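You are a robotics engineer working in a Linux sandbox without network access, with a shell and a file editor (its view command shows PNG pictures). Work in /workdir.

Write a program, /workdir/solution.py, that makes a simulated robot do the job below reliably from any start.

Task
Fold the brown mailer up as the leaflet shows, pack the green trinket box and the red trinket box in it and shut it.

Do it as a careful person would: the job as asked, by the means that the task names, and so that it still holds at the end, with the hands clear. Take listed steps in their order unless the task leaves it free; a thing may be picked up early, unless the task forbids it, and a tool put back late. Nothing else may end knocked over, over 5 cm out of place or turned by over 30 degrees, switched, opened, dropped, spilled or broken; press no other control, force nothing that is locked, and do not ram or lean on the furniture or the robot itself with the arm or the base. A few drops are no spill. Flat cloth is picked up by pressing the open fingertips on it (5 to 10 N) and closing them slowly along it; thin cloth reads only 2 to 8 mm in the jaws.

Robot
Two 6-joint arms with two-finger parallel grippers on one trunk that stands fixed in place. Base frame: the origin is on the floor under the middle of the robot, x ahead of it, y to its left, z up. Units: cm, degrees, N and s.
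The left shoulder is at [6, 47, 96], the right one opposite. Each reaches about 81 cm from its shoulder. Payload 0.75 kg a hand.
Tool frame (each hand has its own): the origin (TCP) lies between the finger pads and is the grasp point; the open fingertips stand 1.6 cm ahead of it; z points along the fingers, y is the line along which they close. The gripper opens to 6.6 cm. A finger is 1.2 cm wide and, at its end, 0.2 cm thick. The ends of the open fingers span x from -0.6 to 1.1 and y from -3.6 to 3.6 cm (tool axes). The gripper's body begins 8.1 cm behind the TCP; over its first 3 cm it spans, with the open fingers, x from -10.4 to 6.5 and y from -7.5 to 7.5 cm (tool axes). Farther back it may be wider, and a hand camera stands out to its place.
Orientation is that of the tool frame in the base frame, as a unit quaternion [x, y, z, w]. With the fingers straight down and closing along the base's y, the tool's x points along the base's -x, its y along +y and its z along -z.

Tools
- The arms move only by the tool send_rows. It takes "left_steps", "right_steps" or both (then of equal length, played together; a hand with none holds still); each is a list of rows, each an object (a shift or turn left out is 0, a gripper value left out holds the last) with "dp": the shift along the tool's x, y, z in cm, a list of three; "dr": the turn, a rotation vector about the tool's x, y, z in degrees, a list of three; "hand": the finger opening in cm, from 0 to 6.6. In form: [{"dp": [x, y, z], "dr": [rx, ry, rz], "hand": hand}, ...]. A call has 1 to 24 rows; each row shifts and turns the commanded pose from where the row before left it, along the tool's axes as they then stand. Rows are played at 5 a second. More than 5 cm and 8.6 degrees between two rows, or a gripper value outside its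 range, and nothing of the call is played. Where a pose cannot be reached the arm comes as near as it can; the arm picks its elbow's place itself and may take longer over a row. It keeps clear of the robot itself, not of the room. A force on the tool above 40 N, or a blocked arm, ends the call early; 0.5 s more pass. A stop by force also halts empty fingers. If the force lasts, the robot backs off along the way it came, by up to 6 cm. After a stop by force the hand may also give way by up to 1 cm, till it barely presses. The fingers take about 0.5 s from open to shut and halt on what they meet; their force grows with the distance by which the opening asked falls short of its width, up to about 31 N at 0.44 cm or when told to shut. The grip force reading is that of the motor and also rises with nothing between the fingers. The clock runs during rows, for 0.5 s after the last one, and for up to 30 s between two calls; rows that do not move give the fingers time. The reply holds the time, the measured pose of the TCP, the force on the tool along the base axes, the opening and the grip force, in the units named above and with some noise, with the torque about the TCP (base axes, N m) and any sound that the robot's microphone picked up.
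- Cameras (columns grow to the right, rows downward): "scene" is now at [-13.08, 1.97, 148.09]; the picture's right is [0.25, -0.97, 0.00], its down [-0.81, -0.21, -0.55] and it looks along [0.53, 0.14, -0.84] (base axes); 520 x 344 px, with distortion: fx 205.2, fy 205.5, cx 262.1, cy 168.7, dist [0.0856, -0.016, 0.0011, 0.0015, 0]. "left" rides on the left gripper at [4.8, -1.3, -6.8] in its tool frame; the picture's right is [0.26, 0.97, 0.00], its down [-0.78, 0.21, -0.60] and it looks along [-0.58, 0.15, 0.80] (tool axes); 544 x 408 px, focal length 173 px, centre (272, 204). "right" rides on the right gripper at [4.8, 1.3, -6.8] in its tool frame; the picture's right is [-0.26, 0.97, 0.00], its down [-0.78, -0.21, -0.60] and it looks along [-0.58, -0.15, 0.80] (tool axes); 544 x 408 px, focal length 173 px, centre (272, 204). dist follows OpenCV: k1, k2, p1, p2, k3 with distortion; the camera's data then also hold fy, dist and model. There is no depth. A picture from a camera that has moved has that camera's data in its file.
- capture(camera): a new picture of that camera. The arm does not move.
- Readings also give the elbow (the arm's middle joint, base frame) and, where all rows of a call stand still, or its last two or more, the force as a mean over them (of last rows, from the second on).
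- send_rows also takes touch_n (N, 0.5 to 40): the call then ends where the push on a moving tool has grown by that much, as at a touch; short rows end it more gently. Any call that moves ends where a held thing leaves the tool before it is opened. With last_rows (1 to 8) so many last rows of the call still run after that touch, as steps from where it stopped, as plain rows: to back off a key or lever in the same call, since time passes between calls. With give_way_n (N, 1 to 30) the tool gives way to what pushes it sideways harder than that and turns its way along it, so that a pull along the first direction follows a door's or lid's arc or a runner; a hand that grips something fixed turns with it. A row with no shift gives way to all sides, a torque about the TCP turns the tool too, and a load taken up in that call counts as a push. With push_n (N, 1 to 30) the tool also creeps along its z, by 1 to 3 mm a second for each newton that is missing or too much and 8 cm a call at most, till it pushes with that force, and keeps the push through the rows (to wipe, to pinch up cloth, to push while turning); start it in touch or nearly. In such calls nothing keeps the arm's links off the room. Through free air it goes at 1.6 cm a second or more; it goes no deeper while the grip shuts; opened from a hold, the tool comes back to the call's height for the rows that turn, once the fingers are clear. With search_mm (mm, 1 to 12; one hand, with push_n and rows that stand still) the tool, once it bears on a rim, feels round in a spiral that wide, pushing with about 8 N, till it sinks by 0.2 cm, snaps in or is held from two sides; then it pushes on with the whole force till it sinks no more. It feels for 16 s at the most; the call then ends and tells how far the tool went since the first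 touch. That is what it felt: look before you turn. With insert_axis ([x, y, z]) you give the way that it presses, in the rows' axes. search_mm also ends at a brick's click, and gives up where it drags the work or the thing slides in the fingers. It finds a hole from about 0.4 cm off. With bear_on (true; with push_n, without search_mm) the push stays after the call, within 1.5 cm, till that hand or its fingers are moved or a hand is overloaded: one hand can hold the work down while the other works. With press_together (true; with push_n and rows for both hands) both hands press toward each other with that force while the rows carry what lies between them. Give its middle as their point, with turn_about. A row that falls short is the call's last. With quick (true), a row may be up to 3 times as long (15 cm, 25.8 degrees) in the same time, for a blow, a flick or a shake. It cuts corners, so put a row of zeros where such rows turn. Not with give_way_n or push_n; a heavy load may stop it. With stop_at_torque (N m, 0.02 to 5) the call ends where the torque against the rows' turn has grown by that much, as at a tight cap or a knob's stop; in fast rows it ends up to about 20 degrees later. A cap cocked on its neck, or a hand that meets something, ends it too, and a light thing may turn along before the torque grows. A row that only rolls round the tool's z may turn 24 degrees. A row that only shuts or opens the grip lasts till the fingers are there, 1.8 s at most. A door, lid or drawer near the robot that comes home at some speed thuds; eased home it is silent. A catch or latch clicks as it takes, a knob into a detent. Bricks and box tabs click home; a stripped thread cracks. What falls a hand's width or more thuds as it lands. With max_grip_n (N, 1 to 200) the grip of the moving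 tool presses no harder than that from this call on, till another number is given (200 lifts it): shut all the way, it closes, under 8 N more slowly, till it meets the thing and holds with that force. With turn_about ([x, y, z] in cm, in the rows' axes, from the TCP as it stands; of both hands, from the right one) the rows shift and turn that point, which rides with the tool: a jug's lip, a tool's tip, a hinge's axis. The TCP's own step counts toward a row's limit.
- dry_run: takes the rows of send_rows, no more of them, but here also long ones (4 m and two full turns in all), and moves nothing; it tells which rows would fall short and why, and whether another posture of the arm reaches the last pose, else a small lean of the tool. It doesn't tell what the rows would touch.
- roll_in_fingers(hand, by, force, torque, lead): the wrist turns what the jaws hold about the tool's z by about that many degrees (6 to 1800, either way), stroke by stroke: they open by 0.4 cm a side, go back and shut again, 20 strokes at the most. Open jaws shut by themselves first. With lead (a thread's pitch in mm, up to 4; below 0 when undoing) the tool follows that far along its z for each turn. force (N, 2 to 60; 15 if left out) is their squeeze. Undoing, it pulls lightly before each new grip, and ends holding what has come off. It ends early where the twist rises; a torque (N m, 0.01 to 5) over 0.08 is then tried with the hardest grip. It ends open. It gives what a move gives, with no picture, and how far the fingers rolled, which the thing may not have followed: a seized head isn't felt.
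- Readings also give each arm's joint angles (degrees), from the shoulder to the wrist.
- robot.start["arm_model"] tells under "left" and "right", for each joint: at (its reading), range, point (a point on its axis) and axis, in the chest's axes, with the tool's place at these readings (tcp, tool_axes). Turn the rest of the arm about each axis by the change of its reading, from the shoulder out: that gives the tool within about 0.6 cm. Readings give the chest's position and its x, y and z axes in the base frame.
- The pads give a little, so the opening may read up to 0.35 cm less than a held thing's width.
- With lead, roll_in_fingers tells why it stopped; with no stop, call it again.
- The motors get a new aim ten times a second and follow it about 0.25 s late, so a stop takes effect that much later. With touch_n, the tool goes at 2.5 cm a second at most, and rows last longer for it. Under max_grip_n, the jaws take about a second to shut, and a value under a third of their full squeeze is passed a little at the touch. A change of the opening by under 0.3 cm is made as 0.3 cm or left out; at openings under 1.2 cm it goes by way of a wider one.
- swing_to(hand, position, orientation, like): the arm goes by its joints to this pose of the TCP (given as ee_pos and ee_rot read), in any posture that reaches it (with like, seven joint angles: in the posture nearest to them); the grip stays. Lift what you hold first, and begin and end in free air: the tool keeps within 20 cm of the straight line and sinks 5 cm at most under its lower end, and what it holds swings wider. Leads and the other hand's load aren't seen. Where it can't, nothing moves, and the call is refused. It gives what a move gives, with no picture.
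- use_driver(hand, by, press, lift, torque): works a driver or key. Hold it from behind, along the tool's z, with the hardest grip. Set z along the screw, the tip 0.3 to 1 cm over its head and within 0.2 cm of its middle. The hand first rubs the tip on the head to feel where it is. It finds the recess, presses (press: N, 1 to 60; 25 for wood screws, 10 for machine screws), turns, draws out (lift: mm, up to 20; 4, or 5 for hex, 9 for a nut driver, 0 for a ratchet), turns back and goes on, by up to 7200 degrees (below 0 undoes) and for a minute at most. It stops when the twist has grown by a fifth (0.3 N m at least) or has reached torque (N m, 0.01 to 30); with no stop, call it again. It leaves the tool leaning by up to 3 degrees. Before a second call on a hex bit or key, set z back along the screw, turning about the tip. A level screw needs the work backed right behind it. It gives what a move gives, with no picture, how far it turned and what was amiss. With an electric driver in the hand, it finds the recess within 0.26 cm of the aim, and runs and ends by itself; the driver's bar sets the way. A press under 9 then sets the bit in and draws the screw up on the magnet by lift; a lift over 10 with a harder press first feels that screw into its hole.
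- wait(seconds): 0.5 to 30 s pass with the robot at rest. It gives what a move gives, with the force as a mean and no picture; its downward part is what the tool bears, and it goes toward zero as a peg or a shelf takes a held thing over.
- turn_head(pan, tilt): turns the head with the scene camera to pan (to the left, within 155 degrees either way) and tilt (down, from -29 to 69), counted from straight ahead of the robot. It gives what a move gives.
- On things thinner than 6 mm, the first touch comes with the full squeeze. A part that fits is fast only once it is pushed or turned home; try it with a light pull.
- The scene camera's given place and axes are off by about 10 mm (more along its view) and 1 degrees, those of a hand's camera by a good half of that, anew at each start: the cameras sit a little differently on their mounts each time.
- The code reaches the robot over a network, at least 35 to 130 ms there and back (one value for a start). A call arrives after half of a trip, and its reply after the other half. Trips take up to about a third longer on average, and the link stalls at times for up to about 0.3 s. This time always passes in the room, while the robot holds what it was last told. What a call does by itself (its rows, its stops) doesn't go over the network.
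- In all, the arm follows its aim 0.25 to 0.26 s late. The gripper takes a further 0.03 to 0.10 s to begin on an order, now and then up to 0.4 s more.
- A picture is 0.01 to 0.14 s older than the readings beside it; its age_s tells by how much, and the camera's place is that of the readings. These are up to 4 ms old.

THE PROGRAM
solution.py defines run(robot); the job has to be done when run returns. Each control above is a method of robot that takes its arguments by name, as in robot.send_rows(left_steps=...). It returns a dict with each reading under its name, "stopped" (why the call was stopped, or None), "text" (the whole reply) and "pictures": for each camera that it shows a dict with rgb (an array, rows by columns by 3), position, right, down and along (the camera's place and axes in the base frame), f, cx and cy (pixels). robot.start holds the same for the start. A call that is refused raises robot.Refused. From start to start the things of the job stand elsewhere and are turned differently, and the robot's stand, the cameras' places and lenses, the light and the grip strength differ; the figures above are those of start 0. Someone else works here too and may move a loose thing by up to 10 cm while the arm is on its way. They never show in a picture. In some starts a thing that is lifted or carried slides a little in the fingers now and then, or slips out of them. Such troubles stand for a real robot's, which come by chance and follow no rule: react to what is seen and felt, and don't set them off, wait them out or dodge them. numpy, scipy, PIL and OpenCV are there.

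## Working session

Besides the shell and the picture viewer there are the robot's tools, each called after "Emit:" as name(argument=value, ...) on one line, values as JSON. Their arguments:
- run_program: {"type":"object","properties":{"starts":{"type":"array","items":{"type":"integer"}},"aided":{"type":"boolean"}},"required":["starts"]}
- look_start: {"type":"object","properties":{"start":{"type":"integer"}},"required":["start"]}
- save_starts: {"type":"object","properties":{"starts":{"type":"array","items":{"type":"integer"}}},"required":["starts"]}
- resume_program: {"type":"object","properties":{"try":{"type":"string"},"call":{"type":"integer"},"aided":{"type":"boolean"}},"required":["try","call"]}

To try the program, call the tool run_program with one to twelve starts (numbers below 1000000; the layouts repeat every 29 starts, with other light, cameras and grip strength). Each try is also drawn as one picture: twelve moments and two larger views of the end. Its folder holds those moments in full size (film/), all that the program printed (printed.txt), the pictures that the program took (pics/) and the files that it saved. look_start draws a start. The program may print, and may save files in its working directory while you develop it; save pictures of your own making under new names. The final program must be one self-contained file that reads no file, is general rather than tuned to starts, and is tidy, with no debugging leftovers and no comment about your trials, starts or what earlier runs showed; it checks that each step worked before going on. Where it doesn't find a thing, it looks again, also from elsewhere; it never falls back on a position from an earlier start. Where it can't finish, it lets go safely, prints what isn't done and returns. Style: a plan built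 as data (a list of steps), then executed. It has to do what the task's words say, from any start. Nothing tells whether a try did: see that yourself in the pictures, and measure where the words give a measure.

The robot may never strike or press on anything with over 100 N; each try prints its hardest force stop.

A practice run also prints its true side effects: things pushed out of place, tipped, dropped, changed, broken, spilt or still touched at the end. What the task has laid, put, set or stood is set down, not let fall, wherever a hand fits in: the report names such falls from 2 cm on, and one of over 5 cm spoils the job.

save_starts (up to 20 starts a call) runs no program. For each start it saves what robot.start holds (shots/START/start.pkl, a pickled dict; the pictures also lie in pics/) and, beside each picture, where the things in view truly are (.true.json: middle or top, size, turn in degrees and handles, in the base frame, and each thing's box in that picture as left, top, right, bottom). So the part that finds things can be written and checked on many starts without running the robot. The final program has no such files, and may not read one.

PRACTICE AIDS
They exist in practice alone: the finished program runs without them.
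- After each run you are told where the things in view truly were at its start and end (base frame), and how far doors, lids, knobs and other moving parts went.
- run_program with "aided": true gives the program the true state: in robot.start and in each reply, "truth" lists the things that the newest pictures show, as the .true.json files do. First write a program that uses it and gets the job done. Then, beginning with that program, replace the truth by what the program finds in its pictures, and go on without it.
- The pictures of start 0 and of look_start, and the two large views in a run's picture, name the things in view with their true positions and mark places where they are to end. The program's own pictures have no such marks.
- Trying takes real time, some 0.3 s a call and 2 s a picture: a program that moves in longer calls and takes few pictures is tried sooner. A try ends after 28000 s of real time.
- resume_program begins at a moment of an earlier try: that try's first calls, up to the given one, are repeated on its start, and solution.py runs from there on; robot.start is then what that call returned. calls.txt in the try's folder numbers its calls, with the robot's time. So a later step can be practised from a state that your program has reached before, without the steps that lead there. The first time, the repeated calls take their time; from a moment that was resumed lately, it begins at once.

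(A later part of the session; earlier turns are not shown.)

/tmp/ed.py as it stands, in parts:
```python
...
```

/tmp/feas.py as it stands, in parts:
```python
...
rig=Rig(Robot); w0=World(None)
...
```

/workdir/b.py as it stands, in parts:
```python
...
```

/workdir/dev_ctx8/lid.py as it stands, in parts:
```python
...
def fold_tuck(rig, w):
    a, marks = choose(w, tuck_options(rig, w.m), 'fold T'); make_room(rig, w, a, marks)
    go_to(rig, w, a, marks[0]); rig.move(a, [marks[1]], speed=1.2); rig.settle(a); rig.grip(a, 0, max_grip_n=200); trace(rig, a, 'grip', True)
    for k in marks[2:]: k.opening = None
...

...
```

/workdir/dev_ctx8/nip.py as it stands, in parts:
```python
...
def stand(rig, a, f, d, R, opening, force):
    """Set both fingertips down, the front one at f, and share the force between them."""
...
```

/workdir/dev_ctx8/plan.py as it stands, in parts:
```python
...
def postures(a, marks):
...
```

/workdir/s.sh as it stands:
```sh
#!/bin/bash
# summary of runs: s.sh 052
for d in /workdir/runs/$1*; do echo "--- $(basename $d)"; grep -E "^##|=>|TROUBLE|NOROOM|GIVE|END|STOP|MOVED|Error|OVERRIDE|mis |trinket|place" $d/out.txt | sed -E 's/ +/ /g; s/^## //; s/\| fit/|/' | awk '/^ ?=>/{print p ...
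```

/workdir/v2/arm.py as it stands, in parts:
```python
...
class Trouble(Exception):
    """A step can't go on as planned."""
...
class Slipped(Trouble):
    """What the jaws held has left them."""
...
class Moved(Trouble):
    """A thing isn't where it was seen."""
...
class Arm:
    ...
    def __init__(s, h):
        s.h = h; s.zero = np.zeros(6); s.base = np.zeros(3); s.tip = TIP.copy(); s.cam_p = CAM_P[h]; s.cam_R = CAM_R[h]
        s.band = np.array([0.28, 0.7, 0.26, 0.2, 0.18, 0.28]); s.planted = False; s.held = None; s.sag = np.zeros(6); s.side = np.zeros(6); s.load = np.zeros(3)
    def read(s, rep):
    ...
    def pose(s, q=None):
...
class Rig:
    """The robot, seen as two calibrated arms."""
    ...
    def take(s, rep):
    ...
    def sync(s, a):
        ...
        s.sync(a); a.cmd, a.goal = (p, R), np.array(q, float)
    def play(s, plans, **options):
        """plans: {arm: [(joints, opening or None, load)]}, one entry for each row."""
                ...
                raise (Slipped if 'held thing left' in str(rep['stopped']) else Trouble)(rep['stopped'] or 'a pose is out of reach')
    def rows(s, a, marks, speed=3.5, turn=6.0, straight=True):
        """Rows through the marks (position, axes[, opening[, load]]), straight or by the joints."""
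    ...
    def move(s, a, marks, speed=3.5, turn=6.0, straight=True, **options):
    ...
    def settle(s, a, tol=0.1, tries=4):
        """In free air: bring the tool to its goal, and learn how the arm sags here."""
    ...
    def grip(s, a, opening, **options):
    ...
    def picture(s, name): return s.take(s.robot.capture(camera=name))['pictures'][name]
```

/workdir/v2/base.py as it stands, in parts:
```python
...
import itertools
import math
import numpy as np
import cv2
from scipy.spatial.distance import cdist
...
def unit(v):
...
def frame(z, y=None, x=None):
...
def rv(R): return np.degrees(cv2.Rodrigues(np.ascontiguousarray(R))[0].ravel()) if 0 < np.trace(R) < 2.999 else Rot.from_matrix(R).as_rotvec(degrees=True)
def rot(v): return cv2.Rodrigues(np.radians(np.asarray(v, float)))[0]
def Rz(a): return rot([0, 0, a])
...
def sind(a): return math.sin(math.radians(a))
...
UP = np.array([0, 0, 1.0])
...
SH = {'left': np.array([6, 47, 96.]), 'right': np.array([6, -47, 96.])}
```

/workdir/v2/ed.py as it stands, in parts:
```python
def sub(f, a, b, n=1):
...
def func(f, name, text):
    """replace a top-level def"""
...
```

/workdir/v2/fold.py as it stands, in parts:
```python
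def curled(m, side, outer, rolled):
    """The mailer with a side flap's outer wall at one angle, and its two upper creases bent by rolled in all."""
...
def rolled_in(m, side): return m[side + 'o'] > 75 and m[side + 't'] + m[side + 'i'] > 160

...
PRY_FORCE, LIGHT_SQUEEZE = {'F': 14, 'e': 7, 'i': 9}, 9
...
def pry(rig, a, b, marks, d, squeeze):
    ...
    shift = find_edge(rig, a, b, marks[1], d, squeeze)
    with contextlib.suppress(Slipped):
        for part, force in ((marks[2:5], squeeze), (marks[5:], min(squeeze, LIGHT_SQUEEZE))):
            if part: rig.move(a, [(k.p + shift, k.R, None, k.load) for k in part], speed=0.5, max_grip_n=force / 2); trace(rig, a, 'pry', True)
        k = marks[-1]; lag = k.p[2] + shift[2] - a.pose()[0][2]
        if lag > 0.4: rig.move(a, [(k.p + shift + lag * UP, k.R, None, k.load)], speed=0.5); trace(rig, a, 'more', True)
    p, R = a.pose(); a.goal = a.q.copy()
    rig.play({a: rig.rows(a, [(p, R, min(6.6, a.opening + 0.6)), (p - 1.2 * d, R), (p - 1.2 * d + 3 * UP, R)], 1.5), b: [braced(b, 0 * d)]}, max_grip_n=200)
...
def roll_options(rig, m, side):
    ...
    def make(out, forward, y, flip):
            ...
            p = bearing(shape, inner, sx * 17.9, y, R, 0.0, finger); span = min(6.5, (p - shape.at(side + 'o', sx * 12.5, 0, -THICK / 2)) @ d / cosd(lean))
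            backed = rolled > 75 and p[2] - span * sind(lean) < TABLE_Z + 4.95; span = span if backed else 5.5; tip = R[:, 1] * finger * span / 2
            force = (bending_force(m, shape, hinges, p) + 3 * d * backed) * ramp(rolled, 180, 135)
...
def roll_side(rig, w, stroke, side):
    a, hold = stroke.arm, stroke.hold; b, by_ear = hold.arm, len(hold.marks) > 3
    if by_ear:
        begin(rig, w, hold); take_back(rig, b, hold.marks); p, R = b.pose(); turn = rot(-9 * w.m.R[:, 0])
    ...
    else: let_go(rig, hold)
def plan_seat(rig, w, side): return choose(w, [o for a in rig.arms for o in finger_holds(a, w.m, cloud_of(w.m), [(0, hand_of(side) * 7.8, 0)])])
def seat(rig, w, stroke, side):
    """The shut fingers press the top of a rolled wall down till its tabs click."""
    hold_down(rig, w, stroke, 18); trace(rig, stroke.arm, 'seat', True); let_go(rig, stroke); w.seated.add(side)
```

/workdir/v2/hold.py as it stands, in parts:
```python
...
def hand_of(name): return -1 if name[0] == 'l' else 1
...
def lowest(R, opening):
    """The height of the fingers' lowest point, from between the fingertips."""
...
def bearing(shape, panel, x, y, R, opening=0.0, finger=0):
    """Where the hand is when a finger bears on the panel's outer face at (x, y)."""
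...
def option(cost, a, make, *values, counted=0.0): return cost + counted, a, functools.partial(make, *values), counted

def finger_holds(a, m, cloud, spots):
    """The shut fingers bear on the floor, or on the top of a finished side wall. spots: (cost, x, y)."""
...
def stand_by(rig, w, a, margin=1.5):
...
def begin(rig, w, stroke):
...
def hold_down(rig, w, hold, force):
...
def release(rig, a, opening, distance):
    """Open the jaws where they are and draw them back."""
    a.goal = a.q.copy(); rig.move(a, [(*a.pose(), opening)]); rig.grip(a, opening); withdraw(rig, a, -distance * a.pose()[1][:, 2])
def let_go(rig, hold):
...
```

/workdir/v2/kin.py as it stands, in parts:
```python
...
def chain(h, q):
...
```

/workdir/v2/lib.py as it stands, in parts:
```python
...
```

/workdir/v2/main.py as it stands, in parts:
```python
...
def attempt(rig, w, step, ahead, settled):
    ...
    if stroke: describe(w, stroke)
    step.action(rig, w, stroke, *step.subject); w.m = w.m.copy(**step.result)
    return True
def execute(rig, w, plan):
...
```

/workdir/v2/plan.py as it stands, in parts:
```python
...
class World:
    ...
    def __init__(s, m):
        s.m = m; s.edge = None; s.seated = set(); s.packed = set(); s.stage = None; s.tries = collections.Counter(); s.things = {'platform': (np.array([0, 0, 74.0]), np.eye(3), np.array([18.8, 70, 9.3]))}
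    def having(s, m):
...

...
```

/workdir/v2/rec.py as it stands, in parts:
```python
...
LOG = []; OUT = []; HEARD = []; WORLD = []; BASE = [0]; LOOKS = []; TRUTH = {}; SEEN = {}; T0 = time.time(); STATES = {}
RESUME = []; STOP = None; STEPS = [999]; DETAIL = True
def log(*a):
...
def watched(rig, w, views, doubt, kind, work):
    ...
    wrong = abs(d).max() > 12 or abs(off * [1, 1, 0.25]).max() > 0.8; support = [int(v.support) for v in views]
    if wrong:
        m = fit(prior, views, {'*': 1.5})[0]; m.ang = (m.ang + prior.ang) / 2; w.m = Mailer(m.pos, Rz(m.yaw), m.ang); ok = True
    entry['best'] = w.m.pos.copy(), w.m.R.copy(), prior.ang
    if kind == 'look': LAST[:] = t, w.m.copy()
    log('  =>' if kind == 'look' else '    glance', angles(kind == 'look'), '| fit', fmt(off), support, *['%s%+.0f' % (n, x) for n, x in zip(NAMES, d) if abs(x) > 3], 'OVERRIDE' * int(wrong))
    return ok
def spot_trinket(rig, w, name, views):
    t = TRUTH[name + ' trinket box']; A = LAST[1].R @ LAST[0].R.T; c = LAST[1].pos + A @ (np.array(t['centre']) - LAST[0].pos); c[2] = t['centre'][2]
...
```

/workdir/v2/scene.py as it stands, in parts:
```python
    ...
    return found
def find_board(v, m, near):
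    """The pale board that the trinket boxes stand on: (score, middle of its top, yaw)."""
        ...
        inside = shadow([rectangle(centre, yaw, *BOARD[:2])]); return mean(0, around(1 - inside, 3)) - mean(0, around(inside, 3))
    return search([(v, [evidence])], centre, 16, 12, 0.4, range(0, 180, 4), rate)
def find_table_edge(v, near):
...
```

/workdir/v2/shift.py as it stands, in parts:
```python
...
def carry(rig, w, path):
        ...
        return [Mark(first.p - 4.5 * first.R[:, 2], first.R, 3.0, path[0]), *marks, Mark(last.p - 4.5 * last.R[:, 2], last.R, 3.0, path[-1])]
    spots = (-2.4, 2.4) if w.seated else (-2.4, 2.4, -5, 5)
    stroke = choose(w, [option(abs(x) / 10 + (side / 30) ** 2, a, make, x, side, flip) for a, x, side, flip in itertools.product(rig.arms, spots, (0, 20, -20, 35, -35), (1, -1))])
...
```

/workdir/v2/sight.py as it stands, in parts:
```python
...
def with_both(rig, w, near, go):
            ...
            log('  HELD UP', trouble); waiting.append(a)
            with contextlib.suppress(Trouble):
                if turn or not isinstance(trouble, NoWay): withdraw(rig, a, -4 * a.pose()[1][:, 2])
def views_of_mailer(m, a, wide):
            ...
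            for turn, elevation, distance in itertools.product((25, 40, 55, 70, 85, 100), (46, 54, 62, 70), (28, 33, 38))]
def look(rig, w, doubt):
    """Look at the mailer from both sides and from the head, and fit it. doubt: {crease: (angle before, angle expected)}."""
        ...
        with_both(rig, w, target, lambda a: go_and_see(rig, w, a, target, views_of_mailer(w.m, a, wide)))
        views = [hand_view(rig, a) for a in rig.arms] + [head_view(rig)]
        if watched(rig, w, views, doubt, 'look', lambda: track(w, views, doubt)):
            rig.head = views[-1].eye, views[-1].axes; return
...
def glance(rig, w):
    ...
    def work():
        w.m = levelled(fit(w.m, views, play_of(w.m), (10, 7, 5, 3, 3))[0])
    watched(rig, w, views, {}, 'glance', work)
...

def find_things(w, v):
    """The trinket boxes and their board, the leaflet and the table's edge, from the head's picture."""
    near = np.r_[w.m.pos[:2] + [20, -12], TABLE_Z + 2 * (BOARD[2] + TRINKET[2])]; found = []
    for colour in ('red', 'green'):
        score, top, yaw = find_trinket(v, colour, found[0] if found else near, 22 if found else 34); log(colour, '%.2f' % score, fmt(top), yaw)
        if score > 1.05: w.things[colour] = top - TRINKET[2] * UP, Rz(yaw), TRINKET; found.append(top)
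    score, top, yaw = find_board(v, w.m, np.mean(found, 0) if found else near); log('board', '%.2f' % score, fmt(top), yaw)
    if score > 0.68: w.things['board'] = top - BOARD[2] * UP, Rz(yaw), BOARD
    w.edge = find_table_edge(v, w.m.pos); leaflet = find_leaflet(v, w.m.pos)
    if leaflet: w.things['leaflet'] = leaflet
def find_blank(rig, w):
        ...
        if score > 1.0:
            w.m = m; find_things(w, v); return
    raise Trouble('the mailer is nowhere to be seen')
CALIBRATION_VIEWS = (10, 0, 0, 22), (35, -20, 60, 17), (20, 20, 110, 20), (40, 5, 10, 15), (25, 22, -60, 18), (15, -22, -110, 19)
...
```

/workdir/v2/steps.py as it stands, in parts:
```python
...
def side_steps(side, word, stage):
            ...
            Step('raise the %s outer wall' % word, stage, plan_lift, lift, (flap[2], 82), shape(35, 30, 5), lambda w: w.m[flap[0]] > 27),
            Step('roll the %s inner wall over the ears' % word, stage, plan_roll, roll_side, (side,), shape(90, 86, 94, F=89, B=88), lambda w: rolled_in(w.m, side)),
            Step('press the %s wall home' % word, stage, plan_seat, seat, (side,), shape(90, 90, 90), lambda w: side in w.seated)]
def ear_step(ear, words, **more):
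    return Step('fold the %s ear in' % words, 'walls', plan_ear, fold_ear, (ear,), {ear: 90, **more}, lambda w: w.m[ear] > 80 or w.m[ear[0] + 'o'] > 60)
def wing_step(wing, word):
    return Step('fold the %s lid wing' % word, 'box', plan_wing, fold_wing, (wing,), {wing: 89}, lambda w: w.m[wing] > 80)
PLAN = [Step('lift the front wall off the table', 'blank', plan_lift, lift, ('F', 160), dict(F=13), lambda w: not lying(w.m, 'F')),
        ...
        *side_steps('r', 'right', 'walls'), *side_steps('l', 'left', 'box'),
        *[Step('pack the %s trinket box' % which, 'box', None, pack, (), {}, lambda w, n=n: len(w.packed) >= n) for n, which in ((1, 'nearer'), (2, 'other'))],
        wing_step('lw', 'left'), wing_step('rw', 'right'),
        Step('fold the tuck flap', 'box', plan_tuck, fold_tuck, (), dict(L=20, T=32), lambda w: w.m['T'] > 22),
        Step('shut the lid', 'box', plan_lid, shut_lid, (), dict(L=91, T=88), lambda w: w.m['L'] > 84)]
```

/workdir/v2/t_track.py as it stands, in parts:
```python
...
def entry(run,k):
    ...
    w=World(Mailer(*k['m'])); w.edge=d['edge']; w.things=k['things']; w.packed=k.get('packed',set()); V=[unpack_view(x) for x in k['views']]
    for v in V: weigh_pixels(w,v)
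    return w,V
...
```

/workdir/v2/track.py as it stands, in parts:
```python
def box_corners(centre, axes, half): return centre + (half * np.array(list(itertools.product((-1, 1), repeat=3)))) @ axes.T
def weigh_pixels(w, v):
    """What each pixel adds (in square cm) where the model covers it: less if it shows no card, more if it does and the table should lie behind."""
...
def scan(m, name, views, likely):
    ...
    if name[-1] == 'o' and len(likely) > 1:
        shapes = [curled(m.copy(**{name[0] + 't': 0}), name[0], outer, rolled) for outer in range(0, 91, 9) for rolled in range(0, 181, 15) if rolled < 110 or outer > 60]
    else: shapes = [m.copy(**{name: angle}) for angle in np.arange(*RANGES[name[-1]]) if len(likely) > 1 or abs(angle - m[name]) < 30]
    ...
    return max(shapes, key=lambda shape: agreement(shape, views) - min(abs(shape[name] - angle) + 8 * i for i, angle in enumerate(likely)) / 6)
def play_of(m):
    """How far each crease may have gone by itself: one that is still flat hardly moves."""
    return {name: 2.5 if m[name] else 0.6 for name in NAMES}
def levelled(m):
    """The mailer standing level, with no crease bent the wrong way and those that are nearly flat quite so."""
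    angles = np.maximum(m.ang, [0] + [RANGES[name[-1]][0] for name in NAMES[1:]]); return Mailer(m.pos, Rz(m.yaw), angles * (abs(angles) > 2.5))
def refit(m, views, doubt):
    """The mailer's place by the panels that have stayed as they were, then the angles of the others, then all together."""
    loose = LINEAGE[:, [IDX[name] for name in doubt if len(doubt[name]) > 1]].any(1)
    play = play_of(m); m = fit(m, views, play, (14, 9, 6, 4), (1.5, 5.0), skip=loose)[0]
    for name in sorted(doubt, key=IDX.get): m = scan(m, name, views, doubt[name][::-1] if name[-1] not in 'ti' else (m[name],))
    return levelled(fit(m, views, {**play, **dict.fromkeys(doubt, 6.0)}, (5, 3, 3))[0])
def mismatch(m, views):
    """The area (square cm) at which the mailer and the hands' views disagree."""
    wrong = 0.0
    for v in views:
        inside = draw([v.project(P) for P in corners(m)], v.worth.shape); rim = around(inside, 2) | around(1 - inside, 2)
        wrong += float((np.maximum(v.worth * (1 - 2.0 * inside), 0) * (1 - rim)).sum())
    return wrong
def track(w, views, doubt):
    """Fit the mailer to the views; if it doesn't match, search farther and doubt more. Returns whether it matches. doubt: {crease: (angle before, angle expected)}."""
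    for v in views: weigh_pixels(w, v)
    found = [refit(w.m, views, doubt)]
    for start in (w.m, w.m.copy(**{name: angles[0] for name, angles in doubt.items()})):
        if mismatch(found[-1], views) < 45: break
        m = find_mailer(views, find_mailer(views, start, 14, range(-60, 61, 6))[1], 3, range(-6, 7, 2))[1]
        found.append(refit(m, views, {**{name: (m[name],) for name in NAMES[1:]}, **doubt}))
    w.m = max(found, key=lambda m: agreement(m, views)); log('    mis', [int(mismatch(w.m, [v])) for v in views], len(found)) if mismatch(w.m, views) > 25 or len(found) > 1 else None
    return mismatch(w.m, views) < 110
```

View /workdir/view/a.png

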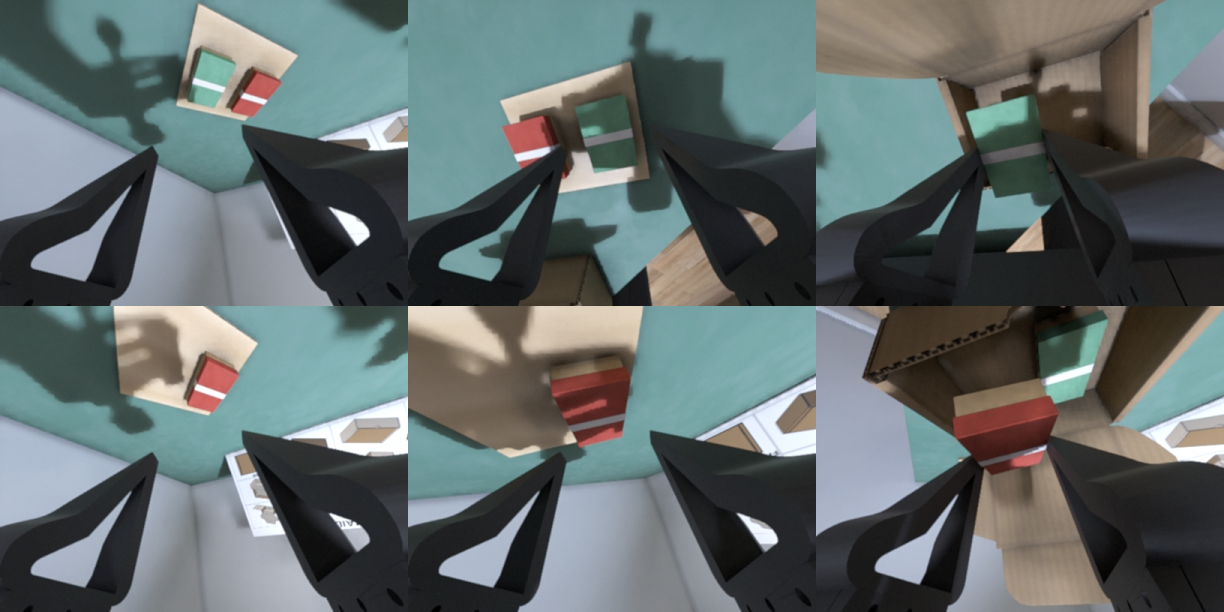

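```bash
cd /workdir; cat > /tmp/e2.py <<'EOF'
exec(open('/workdir/v2/ed.py').read())
s=open('/workdir/v2/arm.py').read(); i=s.index('    def play(s, plans'); j=s.index('    def rows(s, a, marks')
s=s[:i]+'''    def script(s, aims):
        """The rows of one call toward the first of these aims, each with the number of its aim. aims: [{arm: (position, axes, opening)}]."""
        script = []
        for i, aim in enumerate(aims):
            gaps = {a: (p - a.cmd[0], rv(R @ a.cmd[1].T)) for a, (p, R, _) in aim.items()}
            parts = math.ceil(max(max(np.linalg.norm(d) / 4.9, np.linalg.norm(w) / 8.4, 0.1) for d, w in gaps.values()))
            if len(script) + parts > 24: break
            for _ in range(parts):
                script.append((i, {}))
                for a, (d, w) in gaps.items():
                    pos, R = a.cmd; a.cmd = pos + d / parts, rot(w / parts) @ R
                    script[-1][1][a] = row = {'dp': (R.T @ d / parts).tolist(), 'dr': (R.T @ w / parts).tolist()}
                    if aim[a][2] is not None: row['hand'] = float(np.clip(aim[a][2], 0, 6.6))
            for a in aim: a.cmd = aim[a][:2]
        return script
    def play(s, plans, **options):
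        """plans: {arm: [(joints, opening or None, load)]}, one entry for each row. A flap that leaves a hand which only pushes it doesn't end them."""
        aims = [{} for _ in range(max(map(len, plans.values())))]; patience = 4
        for a, plan in plans.items():
            joints, openings, loads = zip(*plan, *[(plan[-1][0], None, plan[-1][2])] * (len(aims) - len(plan)))
            for aim, q, opening in zip(aims, a.aims(joints, loads), openings): aim[a] = *chain(a.h, q)[:2], opening
        while aims:
            resting = {a: (*a.cmd, None) for a in s.arms}; script = s.script(aims)
            rep = s.take(s.robot.send_rows(**{a.h + '_steps': [rows[a] for _, rows in script] for a in aims[0]}, **options))
            stop = rep['stopped'] or ''; short = [a for a in aims[0] if any(k.startswith(a.h + ' hand out of reach') for k in rep)]; slipped = 'held thing left' in stop
            if stop or short: log('STOP', stop[:80], [v for k, v in rep.items() if 'out of reach' in k])
            if slipped and patience and not any(a.gripping and a.h + ' hand' in stop for a in s.arms):
                row = re.search(r'row (\\d+)', stop); patience -= 1
                aims = [{**resting, **aim} for aim in aims[script[min(int(row[1]) if row else 24, len(script)) - 1][0]:]]
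                for a in s.arms: a.cmd = a.raw
            elif stop or short:
                for a in s.arms if stop else short: s.sync(a)
                raise (Slipped if slipped else Trouble)(stop or 'a pose is out of reach')
            else: aims = aims[script[-1][0] + 1:]
'''+s[j:]
s=s.replace("s.planted = False; s.held = None;","s.planted = s.gripping = False; s.held = None;")
open('/workdir/v2/arm.py','w').write(s)
sub('base','import math\n','import math\nimport re\n')
sub('hold',"rig.settle(a); rig.grip(a, 0, max_grip_n=200)","rig.settle(a); rig.grip(a, 0, max_grip_n=200); a.gripping = True")
sub('hold',"    a.goal = a.q.copy(); rig.move(a, [(*a.pose(), opening)]);","    a.goal, a.gripping = a.q.copy(), False; rig.move(a, [(*a.pose(), opening)]);")
sub('main',"    with contextlib.suppress(Trouble):\n        if near:","    for a in rig.arms: a.gripping, a.held = False, None\n    with contextlib.suppress(Trouble):\n        if near:")
sub('fold',"""    with contextlib.suppress(Slipped):
        for part, force in ((marks[2:5], squeeze), (marks[5:], min(squeeze, LIGHT_SQUEEZE))):
            if part: rig.move(a, [(k.p + shift, k.R, None, k.load) for k in part], speed=0.5, max_grip_n=force / 2); trace(rig, a, 'pry', True)
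        k = marks[-1]; lag = k.p[2] + shift[2] - a.pose()[0][2]
        if lag > 0.4: rig.move(a, [(k.p + shift + lag * UP, k.R, None, k.load)], speed=0.5); trace(rig, a, 'more', True)
""","""    for part, force in ((marks[2:5], squeeze), (marks[5:], min(squeeze, LIGHT_SQUEEZE))):
        if part: rig.move(a, [(k.p + shift, k.R, None, k.load) for k in part], speed=0.5, max_grip_n=force / 2); trace(rig, a, 'pry', True)
    k = marks[-1]; lag = k.p[2] + shift[2] - a.pose()[0][2]
    if lag > 0.4: rig.move(a, [(k.p + shift + lag * UP, k.R, None, k.load)], speed=0.5); trace(rig, a, 'more', True)
""")
sub('fold',"span = span if backed else 5.5;","span = span if backed else 6.3;")
# seat with clicks
sub('fold',"def plan_seat(rig, w, side): return choose(w, [o for a in rig.arms for o in finger_holds(a, w.m, cloud_of(w.m), [(0, hand_of(side) * 7.8, 0)])])","""SEAT_SPOTS = 0, -2.5, 2
def plan_seat(rig, w, side):
    spots = [(0, hand_of(side) * 7.8, SEAT_SPOTS[w.pressed[side] % 3]), (1, hand_of(side) * 7.8, -1)]
    return choose(w, [o for a in rig.arms for o in finger_holds(a, w.m, cloud_of(w.m), spots)])""")
sub('fold',"    hold_down(rig, w, stroke, 18); trace(rig, stroke.arm, 'seat', True); let_go(rig, stroke); w.seated.add(side)","""    hold_down(rig, w, stroke, 18 + 2 * w.pressed[side]); trace(rig, stroke.arm, 'seat', True); let_go(rig, stroke); w.pressed[side] += 1
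def seated(w, side): return w.pressed[side] >= (1 if w.clicks[side] >= 2 else len(SEAT_SPOTS))""")
sub('fold',"    a, hold = stroke.arm, stroke.hold; b, by_ear = hold.arm, len(hold.marks) > 3\n","    a, hold = stroke.arm, stroke.hold; b, by_ear = hold.arm, len(hold.marks) > 3; w.pressed[side] = w.clicks[side] = 0\n")
sub('plan',"s.seated = set(); s.packed = set();","s.pressed, s.clicks = collections.Counter(), collections.Counter(); s.packed = set();")
sub('shift',"if w.seated else","if any(rolled_in(w.m, side) for side in 'lr') else")
sub('steps',"lambda w: side in w.seated)]","lambda w: seated(w, side))]")
sub('steps',"shape(90, 86, 94, F=89, B=88)","shape(90, 90, 90, F=89, B=88)")
sub('steps',"""        Step('shut the lid', 'box', plan_lid, shut_lid, (), dict(L=91, T=88), lambda w: w.m['L'] > 84)]""","""        Step('tuck the lid in', 'box', plan_lid, shut_lid, (), dict(L=90, T=89), lambda w: w.m['L'] > 68),
        Step('press the lid shut', 'box', plan_press, press_lid, (), dict(L=91, T=89), lambda w: w.m['L'] > 82 and w.pressed['L'])]""")
sub('steps',"lambda w: w.m[wing] > 80)","lambda w: w.m[wing] > 80 or w.m['L'] > 68)")
sub('steps',"(), dict(L=20, T=32), lambda w: w.m['T'] > 22)","(), dict(L=20, T=32), lambda w: w.m['T'] > 22 or w.m['L'] > 68)")
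sub('steps',"((1, 'nearer'), (2, 'other'))","((1, 'first'), (2, 'second'))")
open('/workdir/v2/lid.py','a').write('''def plan_press(rig, w):
    m, shut = w.m, w.m.copy(L=91, T=89)
    def make(R):
        return [Mark(bearing(m, 'L', 0, 19, R) + 3 * UP, R, 0, m), Mark(bearing(shut, 'L', 0, 19, R), R, 0, shut, ('L', 'T'))]
    efforts = [(lean, a, R, reach_cost(a, m.at('L', 0, 19), R)) for a in rig.arms for lean, R in attitudes((0, 14), 90)]
    return choose(w, [option(lean / 20, a, make, R, counted=effort) for lean, a, R, effort in efforts if effort < 3])
def press_lid(rig, w, stroke):
    """The shut fingers press the lid down near its front edge."""
    hold_down(rig, w, stroke, 10); trace(rig, stroke.arm, 'pressed', True); let_go(rig, stroke); w.pressed['L'] += 1
''')
sub('main',"    step.action(rig, w, stroke, *step.subject); w.m = w.m.copy(**step.result)\n","""    heard = rig.clicks
    try: step.action(rig, w, stroke, *step.subject)
    finally: w.clicks[step.subject[0] if step.subject else None] += rig.clicks - heard
    w.m = w.m.copy(**step.result)
""")
# tracker
sub('track',"""    return {name: 2.5 if m[name] else 0.6 for name in NAMES}""","""    return {**{name: 2.5 if m[name] else 0.6 for name in NAMES}, **dict.fromkeys(held_fast(m), 0.01)}""")
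sub('track',"def play_of(m):",'''def held_fast(m):
    """The creases that keep their angle because a side wall is rolled in, or the lid tucked in."""
    sides = [side for side in 'lr' if m[side + 'o'] > 75]
    return [side + part for side in sides for part in ('o', 't', 'i', 'fe', 'be')] + ['F'] * bool(sides) + ['lw', 'rw'] * int(m['L'] > 68)
def play_of(m):''')
func('track','levelled','''
def levelled(m):
    """The mailer standing level, with no crease bent the wrong way, those that are nearly flat quite so, and those that are held fast square."""
    angles = np.maximum(m.ang, [0] + [RANGES[name[-1]][0] for name in NAMES[1:]]); m = Mailer(m.pos, Rz(m.yaw), angles * (abs(angles) > 2.5))
    for side in 'lr':
        rolled = m[side + 't'] + m[side + 'i']; m[side + 't'] = min(0.82 * rolled, 20 + 0.45 * rolled); m[side + 'i'] = rolled - m[side + 't']
    return m.copy(**dict.fromkeys(held_fast(m), 90))
''')
sub('track',"shapes = [curled(m.copy(**{name[0] + 't': 0}), name[0], outer, rolled) for outer in range(0, 91, 9) for rolled in range(0, 181, 15) if rolled < 110 or outer > 60]",
 "flap = lambda outer, rolled: levelled(m.copy(**{name: outer, name[0] + 't': rolled, name[0] + 'i': 0}))\n        shapes = [flap(90, 180)] + [flap(outer, rolled) for outer in range(0, 73, 9) for rolled in range(0, 45 + 3 * outer // 2, 15)]")
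func('track','refit','''
def refit(m, views, doubt):
    """The mailer's place by the panels that have stayed as they were, then the angles of the others, then all together."""
    loose = LINEAGE[:, [IDX[name] for name in doubt if len(doubt[name]) > 1]].any(1)
    for v in views: v.eye, v.axes = v.eye0, v.axes0
    m = fit(m, views, play_of(m), (14, 9, 6, 4), (1.5, 5.0), skip=loose)[0]
    for name in sorted(doubt, key=lambda name: (name[-1] != 'o', IDX[name])):
        if name[-1] == 'o' or name not in held_fast(m): m = scan(m, name, views, doubt[name][::-1] if name[-1] not in 'ti' else (m[name],))
    spread = {**play_of(m), **{name: 2.0 if name[-1] == 'i' else 6.0 for name in doubt if name not in held_fast(m)}}
    m = levelled(fit(m, views, spread, (5, 3, 3))[0])
    return agreement(m, views), mismatch(m, views), m, [(v.eye, v.axes) for v in views]
''')
func('track','track','''
def track(w, views, doubt):
    """Fit the mailer to the views; if it doesn't match, search farther and doubt more. Returns whether it matches. doubt: {crease: (angle before, angle expected)}."""
    for v in views: weigh_pixels(w, v)
    found = [refit(w.m, views, doubt)]; unsure = {side + 'o': (50, 90) for side in 'lr' if rolled_in(w.m, side)}
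    for start in (w.m, w.m.copy(**{name: angles[0] for name, angles in doubt.items()})):
        if found[-1][1] < 45: break
        m = find_mailer(views, find_mailer(views, start, 14, range(-60, 61, 6))[1], 3, range(-6, 7, 2))[1]
        found.append(refit(m, views, {**{name: (m[name],) for name in NAMES[1:]}, **unsure, **doubt}))
    _, wrong, w.m, cameras = max(found, key=lambda fitted: fitted[0] - 15 * (fitted is not found[0]))
    for v, camera in zip(views, cameras): v.eye, v.axes = camera
    if wrong > 25 or len(found) > 1: log('    mis', [int(mismatch(w.m, [v])) for v in views], len(found))
    return wrong < 110
''')
sub('sight',"def look(rig, w, doubt):",'''def all_views(rig, w):
    """What the three cameras see, without the trinket boxes that are packed."""
    views = [hand_view(rig, a) for a in rig.arms] + [head_view(rig)]
    for v in views: blank_out(w, v)
    return views
def look(rig, w, doubt):''')
sub('sight',"views = [hand_view(rig, a) for a in rig.arms] + [head_view(rig)]\n        if watched","views = all_views(rig, w)\n        if watched")
sub('sight',"views = [hand_view(rig, a) for a in rig.arms] + [head_view(rig)]\n    def work","views = all_views(rig, w)\n    def work")
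sub('track',"def weigh_pixels(w, v):",'''def blank_out(w, v):
    """Take no note of where the view shows a packed trinket box."""
    boxes = hull_mask(v, [box_corners(centre, axes, half + 0.4) for centre, axes, half in map(w.things.get, w.packed)])
    v.kind[..., 1:] *= 1 - boxes[..., None] * (w.m['L'] < 68)
def weigh_pixels(w, v):''')
sub('t_track',"    for v in V: weigh_pixels(w,v)","    for v in V: blank_out(w,v); weigh_pixels(w,v)")
EOF
python3 /tmp/e2.py; cat > v2/t_chain.py <<'EOF'
import sys; A=sys.argv[1:]; sys.argv=sys.argv[:1]
exec(open('/workdir/v2/t_track.py').read())
for run in A:
    for i,k in enumerate(looks(run)):
        if k['kind']!='look': continue
        w,V=entry(run,k); w.m=levelled(w.m); t0=time.time(); ok=track(w,V,k['doubt']); m=w.m; b=Mailer(*k['best'])
        print(k['call'],'%.1fs'%(time.time()-t0),ok,fmt(np.r_[(m.pos-b.pos)[:2],m.yaw-b.yaw]),[int(v.support) for v in V],'mis',[int(mismatch(m,[v])) for v in V],*['%s %.0f/%.0f'%(n,m[n],b[n]) for n in NAMES if abs(m[n]-b[n])>3 or n in k['doubt']])
EOF
python3 v2/t_chain.py 053_start9 | cut -c1-170
```

```text
453 2.5s True 0.0 0.0 0.0 [272, 187, 266] mis [1, 1, 0] ro 16/16 rt 23/21 ri 5/5
485 1.7s True 0.0 0.1 -0.4 [149, 200, 200] mis [10, 3, 0] rfe 84/88 ro 35/33 rt 26/29 ri 6/6
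534 3.4s True 0.0 -0.1 0.1 [161, 213, 229] mis [0, 0, 0] F 90/88 B 85/86 lbe 87/82 ro 90/90 rt 90/80 ri 90/99
547 2.0s True -0.1 -0.1 0.2 [207, 228, 204] mis [0, 0, 0] ro 90/89 rt 90/88 ri 90/91
580 2.1s True 0.0 0.0 0.1 [212, 170, 228] mis [0, 0, 0] lo 5/5 lt 5/14 li 1/3
615 2.5s True 0.0 0.0 -0.1 [289, 152, 252] mis [0, 1, 0] lbe 81/88 lo 36/36 lt 28/28 li 6/6
650 4.0s True 0.0 0.0 0.0 [208, 143, 247] mis [0, 0, 0] F 90/88 B 86/87 lbe 84/88 lo 51/51 lt 55/55 li 23/24
685 3.8s True 0.0 0.0 -0.1 [173, 204, 254] mis [0, 0, 0] F 90/88 B 86/87 lo 48/52 lt 57/55 li 25/24
714 3.9s True 0.0 0.0 -0.1 [218, 164, 270] mis [0, 0, 0] F 90/88 B 86/87 lbe 84/89 lo 48/52 lt 57/55 li 25/24
747 4.1s True 0.0 -0.1 0.0 [163, 196, 255] mis [0, 0, 0] F 90/88 B 86/87 lbe 84/88 lo 48/52 lt 57/55 li 26/24
782 3.6s True 0.0 0.0 0.1 [203, 203, 222] mis [0, 0, 0] F 90/89 B 86/86 lo 90/90 lt 90/80 li 90/99
799 2.3s True 0.0 0.0 0.1 [227, 164, 218] mis [0, 0, 0] lo 90/90 lt 90/90 li 90/90
834 0.3s True 0.0 0.0 0.1 [222, 255, 219] mis [0, 0, 0] lbe 90/109
870 0.3s True 0.0 0.0 0.0 [214, 234, 217] mis [0, 1, 0] lfe 90/85 lbe 90/106 rbe 90/106
905 1.0s True 0.0 0.0 0.0 [218, 187, 211] mis [0, 1, 0] lfe 90/103 lw 89/90
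947 0.9s True 0.0 0.0 0.0 [217, 252, 196] mis [0, 0, 0] lbe 90/95 rfe 90/105 rw 91/91
975 2.0s True 0.0 0.0 -0.1 [262, 260, 257] mis [0, 2, 0] L 19/19 T 32/33 lbe 90/109 rbe 90/108
1016 1.9s True 0.0 0.0 0.0 [266, 189, 252] mis [0, 0, 0] L 86/91 T 89/88 lbe 90/109 rbe 90/108
```

```bash
cd /workdir; cat > v2/pack.py <<'EOF'

COLOURS = 'green', 'red'
def yaw_of(axes): return math.degrees(math.atan2(axes[1, 0], axes[0, 0]))
def in_mailer(w, p): return bool((abs((p - w.m.pos) @ w.m.R)[:2] < [6.5, 4.5]).all())
def ground_under(w, p):
    """The height of what a trinket box at p stands on."""
    centre, axes, half = w.things['board']
    return TABLE_Z + (THICK if in_mailer(w, p) else 2 * half[2] * (abs((p - centre) @ axes) < half)[:2].all())
def spot_trinket(w, name, v, near, reach):
    """How well a view shows a trinket box near a place, and that box."""
    for reach in (reach, 1.5): score, near, yaw = find_trinket(v, name, np.r_[near[:2], ground_under(w, near) + 2 * TRINKET[2]], reach)
    log('    trinket', name, '%.2f' % score, against_truth(w, name, near - TRINKET[2] * UP, yaw))
    return score, (near - TRINKET[2] * UP, Rz(yaw), TRINKET)
def spot_board(w, v, near, reach):
    score, top, yaw = find_board(v, w.m, near, reach); log('    board %.2f' % score, fmt(top), yaw)
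    if score > 0.68 or 'board' not in w.things: w.things['board'] = top - BOARD[2] * UP, Rz(yaw), BOARD
def look_down_on(rig, w, centre):
    a = rig.right; toward = SH[a.h] - centre; azimuth = math.degrees(math.atan2(toward[1], toward[0]))
    views = [((turn / 40) ** 2 + ((elevation - 68) / 20) ** 2 + ((distance - 20) / 8) ** 2, azimuth + turn, elevation, distance)
             for turn, elevation, distance in itertools.product((0, -25, -50), (45, 52, 60, 68, 76), (20, 25, 30))]
    go_and_see(rig, w, a, centre, views, 2.0); v = hand_view(rig, a); keep_view(w, v)
    return v
def see_trinket(rig, w, name):
    """Find a trinket box from close by. If it isn't there, look in the mailer and, with the head's camera, all round."""
    near = w.things[name][0]
    for turn in range(5):
        v = look_down_on(rig, w, near)
        if not in_mailer(w, near): spot_board(w, v, w.things['board'][0], 6)
        score, box = spot_trinket(w, name, v, near, 14)
        if score > SURE:
            w.things[name] = box; near, last = box[0], near
            if np.linalg.norm((near - last)[:2]) < 6: break
        elif turn == 1 and w.m['F'] > 80: near = w.m.pos
        else:
            stand_by(rig, w, rig.right); near = spot_trinket(w, name, head_view(rig), near, 15 + 5 * turn)[1][0]
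    else: raise Trouble('the %s trinket box is nowhere to be seen' % name)
    if in_mailer(w, near): w.packed.add(name)

SURE, GRASP_DEPTH = 1.3, 1.25
def grasp_axes(yaw, side, forward, flip): return Rz(yaw) @ rot([0, side, 0]) @ rot([forward, 0, 0]) @ frame(-UP, y=[flip, 0, 0])
def free_slot(w):
    """Where along the mailer's floor the next trinket box is to stand."""
    if not w.packed: return -2.8
    centre, axes, half = w.things[min(w.packed)]; x = (centre - w.m.pos) @ w.m.R[:, 0]
    return -np.sign(x) * np.clip(abs(w.m.R[:, 0] @ axes) @ half + 3.3 - abs(x), 1.5, 3.8)
def pack_options(rig, w, name):
    """Take a trinket box across its short side and stand it on the mailer's floor. Jaws that come askew straighten it about half."""
    m, slot = w.m, free_slot(w); centre, axes, half = w.things[name]; walls = ('li', 'ri', 'lt', 'rt')
    def make(heading, skew, side, forward, flip):
        R, S = grasp_axes(heading + skew, side, forward, flip), grasp_axes(m.yaw + skew / 2, side / 2, forward, flip); ahead = 0.025 * forward
        p = centre + Rz(heading)[:, 1] * ahead + (half[2] - GRASP_DEPTH) * UP; to = m.at('floor', slot, 0.3 + ahead, THICK / 2 + 2 * half[2] - GRASP_DEPTH)
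        return [Mark(p - R[:, 2] + 2.5 * UP, R, 6.6, m), Mark(p, R, 6.6, m, (name, 'board', 'table')), Mark(p + 4 * UP, R, 4.4, m, (name,)),
                Mark(to + 7.2 * UP - 1.5 * m.R[:, 1], S, 4.4, m), Mark(to + 4 * UP - 0.4 * m.R[:, 1], S, 4.4, m, walls), Mark(to, S, 5.1, m, ('floor', *walls, *w.packed))]
    for a, skew, side, forward, turn, flip in itertools.product(rig.arms, (0, 12, -12, 22, -22), (0, 7, -7, 13, -13), (0, 10, 20, 28, 35), (0, 180), (1, -1)):
        heading = yaw_of(axes) + turn; effort = reach_cost(a, centre, grasp_axes(heading + skew, side, forward, flip))
        if effort < 3: yield option((skew / 20) ** 2 + (side / 11) ** 2 + (forward / 35) ** 2, a, make, heading, skew, side, forward, flip, counted=effort)
def check_trinket(rig, w, a, name):
    """See with the hand's camera that a trinket box stands where it was last seen."""
    centre, axes, _ = w.things[name]; v = hand_view(rig, a); keep_view(w, v); score, box = spot_trinket(w, name, v, centre, 1.5)
    if score < SURE - 0.2 or np.linalg.norm(box[0] - centre) > 0.7 or abs(box[1][:, 0] @ axes[:, 1]) > sind(9): raise Moved('the %s trinket box has moved' % name)
    return box[0] - centre
def draw_nearer(rig, w, name):
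    """The shut fingers reach behind a trinket box that is too far off to grasp, and draw it toward the shoulder."""
    a = rig.right; centre, axes, half = w.things[name]; home = unit((SH[a.h] - centre) * [1, 1, 0]); d = axes[:, 0] * np.sign(axes[:, 0] @ home)
    def make(R):
        fingers = finger_points(0) @ R.T; tip = centre + (0.5 - half[2] - lowest(R, 0)) * UP; p = tip - d * (half[0] + (fingers[fingers[:, 2] < 1.9] @ d).max())
        return [Mark(p - 0.9 * d + 4 * UP, R, 0, w.m), Mark(p - 0.9 * d, R, 0, w.m, (name, 'board')), Mark(p + 6.5 * d, R, 0, w.m, (name, 'board'))]
    efforts = [(lean, R, reach_cost(a, centre - 4 * d, R)) for lean, R in attitudes((20, 28, 36, 44, 52), 30, 15)]
    stroke = choose(w, [option((lean / 45) ** 2 + (R[:, 1] @ d) ** 2, a, make, R, counted=effort) for lean, R, effort in efforts if effort < 5]); describe(w, stroke)
    begin(rig, w, stroke); rig.move(a, [stroke.marks[1]], speed=1.2); rig.settle(a); trace(rig, a, 'behind', True); rig.move(a, [stroke.marks[2]], speed=0.6); trace(rig, a, 'drawn', True)
    withdraw(rig, a, -d, 4 * UP - d); w.things[name] = centre + 6.5 * d, axes, half
def set_down(rig, a, p, R):
    """Lower what the jaws hold till it stands, and open them a little."""
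    rig.move(a, [(p + 0.7 * UP, R)], speed=1.0); rig.settle(a); rig.move(a, [(p, R, None, -3 * UP)], speed=0.3); trace(rig, a, 'down', True)
    a.goal, a.gripping, wider = a.q.copy(), False, min(6.6, a.opening + 0.8); rig.move(a, [(*a.pose(), wider)]); rig.grip(a, wider, max_grip_n=200)
def fetch(rig, w, stroke, name):
    a, marks = stroke.arm, stroke.marks; begin(rig, w, stroke); shift = check_trinket(rig, w, a, name); centre, axes, half = w.things.pop(name); S = marks[-1].R
    slot = w.m.at('floor', free_slot(w), 0.3, THICK / 2 + half[2])
    try:
        rig.move(a, [(marks[1].p + shift, marks[1].R)], speed=1.0); rig.settle(a, 0.2, 2); rig.grip(a, 0, max_grip_n=20); rig.grip(a, 0); trace(rig, a, 'grip', True)
        if not 3.7 < a.opening < 5.6: raise Trouble('the jaws missed the %s trinket box' % name)
        a.gripping = True; rig.move(a, [(marks[2].p, marks[2].R)], speed=1.2); a.held = S.T @ (slot - marks[-1].p), S.T @ w.m.R, half
        travel(rig, w, a, stroke.postures[3].q); rig.settle(a); trace(rig, a, 'over', True)
        if a.opening < 3.5: raise Slipped('the %s trinket box has slipped out' % name)
        rig.move(a, [(marks[4].p, S)], speed=1.0); set_down(rig, a, marks[5].p, S); rig.move(a, [(k.p, S) for k in marks[4:2:-1]], speed=1.5)
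    except Trouble:
        p, R = a.pose()
        if a.gripping and a.opening > 3.5: set_down(rig, a, np.r_[p[:2], ground_under(w, p) + 2 * half[2] - GRASP_DEPTH], R); withdraw(rig, a, 6 * UP)
        raise
    finally:
        p = a.pose()[0]; a.held = None; w.things[name] = np.r_[p[:2], ground_under(w, p) + half[2]], w.m.R, half
def pack(rig, w, stroke):
    """Pack a trinket box that can be grasped, or else draw one nearer."""
    waiting = [name for name in COLOURS if name not in w.packed]
    for name in waiting:
        see_trinket(rig, w, name)
        if name in w.packed: return
        for stroke in strokes(w, pack_options(rig, w, name), limit=6.5 if len(waiting) == 1 or name != waiting[0] else 5.5):
            describe(w, stroke); fetch(rig, w, stroke, name); see_trinket(rig, w, name); return
    draw_nearer(rig, w, min(waiting, key=lambda name: np.linalg.norm(w.things[name][0] - SH['right'])))
EOF
cat > /tmp/e3.py <<'EOF'
exec(open('/workdir/v2/ed.py').read())
sub('scene',"def find_board(v, m, near):","def find_board(v, m, near, reach):")
sub('scene',"centre, 16, 12, 0.4, range(0, 180, 4), rate)","centre, reach, 12, 0.4 if reach > 8 else 0.25, range(0, 180, 4 if reach > 8 else 3), rate)")
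func('sight','find_things','''
def find_things(w, v):
    """The trinket boxes and their board, the leaflet and the table's edge, from the head's picture."""
    near = np.r_[w.m.pos[:2] + [20, -12], TABLE_Z + 2 * (BOARD[2] + TRINKET[2])]
    for name, reach in (('red', 34), ('green', 14)):
        score, near, yaw = find_trinket(v, name, near, reach); w.things[name] = near - TRINKET[2] * UP, Rz(yaw), TRINKET; log(name, '%.2f' % score, fmt(near), yaw)
    w.things.pop('board', None); spot_board(w, v, w.things['red'][0], 14); w.edge = find_table_edge(v, w.m.pos); leaflet = find_leaflet(v, w.m.pos)
    if leaflet: w.things['leaflet'] = leaflet
''')
sub('sight',"find_things(w, v); return\n    raise Trouble('the cameras","find_things(w, v)\n            for name in COLOURS[::-1]:\n                with contextlib.suppress(Trouble): see_trinket(rig, w, name)\n            return\n    raise Trouble('the cameras")
func('rec','spot_trinket','''
def against_truth(w, name, c, yaw):
    t = TRUTH.get(name + ' trinket box')
    if not t: return '[%s] %.0f' % (fmt(c), yaw)
    if not LAST: return '[%s] %.0f true [%s] %.0f' % (fmt(c), yaw, fmt(t['centre']), t['yaw'])
    A = LAST[1].R @ LAST[0].R.T; e = LAST[1].pos + A @ (np.array(t['centre']) - LAST[0].pos); e[2] = t['centre'][2]
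    return 'err [%s] %.0f in mailer [%s] %.0f tilt %s' % (fmt(c - e), (yaw - t['yaw'] - yaw_of(A) + 90) % 180 - 90, fmt((e - w.m.pos) @ w.m.R), (t['yaw'] + yaw_of(A) - w.m.yaw + 90) % 180 - 90, t.get('tilt'))
def keep_view(w, v): LOOKS.append(dict(kind='trinket', call=BASE[0] + len(LOG) - 1, views=[pack_view(v)], m=plain(w.m), truth=dict(TRUTH), things=dict(w.things)))
''')
sub('rec',"    if wrong:\n","    if wrong and OVERRIDE:\n")
sub('rec',"STEPS = [999];","STEPS = [999]; OVERRIDE = False;")
sub('rec',"'OVERRIDE' * int(wrong)","'WRONG' * int(wrong)")
sub('rec',"    if kind == 'look': LAST[:] = t, w.m.copy()","    if kind == 'look' and abs(off * [1, 1, 0.25]).max() < 0.8: LAST[:] = t, w.m.copy()")
sub('steps',"lambda w: w.m[ear] > 80 or w.m[ear[0] + 'o'] > 60)","lambda w: w.m[ear] > (74 if ear[1] == 'f' else 80) or w.m[ear[0] + 'o'] > 24)")
EOF
python3 /tmp/e3.py; sed -i 's/OVERRIDE/WRONG|HELD/' s.sh; cat /tmp/feas.py; cat /tmp/lay.py | head -30
```

```text
exec(open('/workdir/v2/lib.py').read())
class Robot: start = load(4)
rig=Rig(Robot); w0=World(None)
def nominal():
    m=Mailer([0,0,74.14],np.eye(3)); out=[]
    for st in PLAN: out.append(m); m=m.copy(**st.result)
    return out
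NOM=nominal(); KEEP=[i for i,s in enumerate(PLAN) if s.plan is not plan_seat]
def cost(i,x,y,yaw,w=w0):
    st=PLAN[i]
    try: return st.plan(rig,w.having(NOM[i].placed(x,y,yaw)),*st.subject).cost
    except NoRoom: return np.inf
if __name__=='__main__':
    for i in KEEP:
        out=[]
        for p in ([(39,13,-76),(39,19,-80),(37,13,-55)] if i<5 else [(37,3.5,-86),(38,9,-80),(35,12,-70)]):
            t=time.time(); c=cost(i,*p); out.append('%.1f (%.1fs)'%(c,time.time()-t))
        print(PLAN[i].what,*out)
exec(open('/tmp/feas.py').read().split("if __name__")[0])
Mailer_=Mailer
LAY=pickle.load(open('/workdir/dev/lay.pkl','rb'))
def world(s):
    l=LAY[s]; m=l['m']; m=Mailer(m.pos,m.R,m.ang) if hasattr(m,'pos') else Mailer(*m); w=World(m); w.edge=l['edge']
    if l['leaflet'] is not None: w.things['leaflet']=l['leaflet']
    T=list(l['T'].values()) if isinstance(l['T'],dict) else l['T']
    for t in T: w.things[t['name'].split()[0]]=np.array(t['centre']),Rz(t['yaw']),TRINKET
    c=np.mean([t['centre'] for t in T],0); w.things['board']=np.r_[c[:2],74.3],Rz(T[0]['yaw']),BOARD
    return w
```

```bash
cd /workdir; python3 b.py
```

```text
(no output)
```

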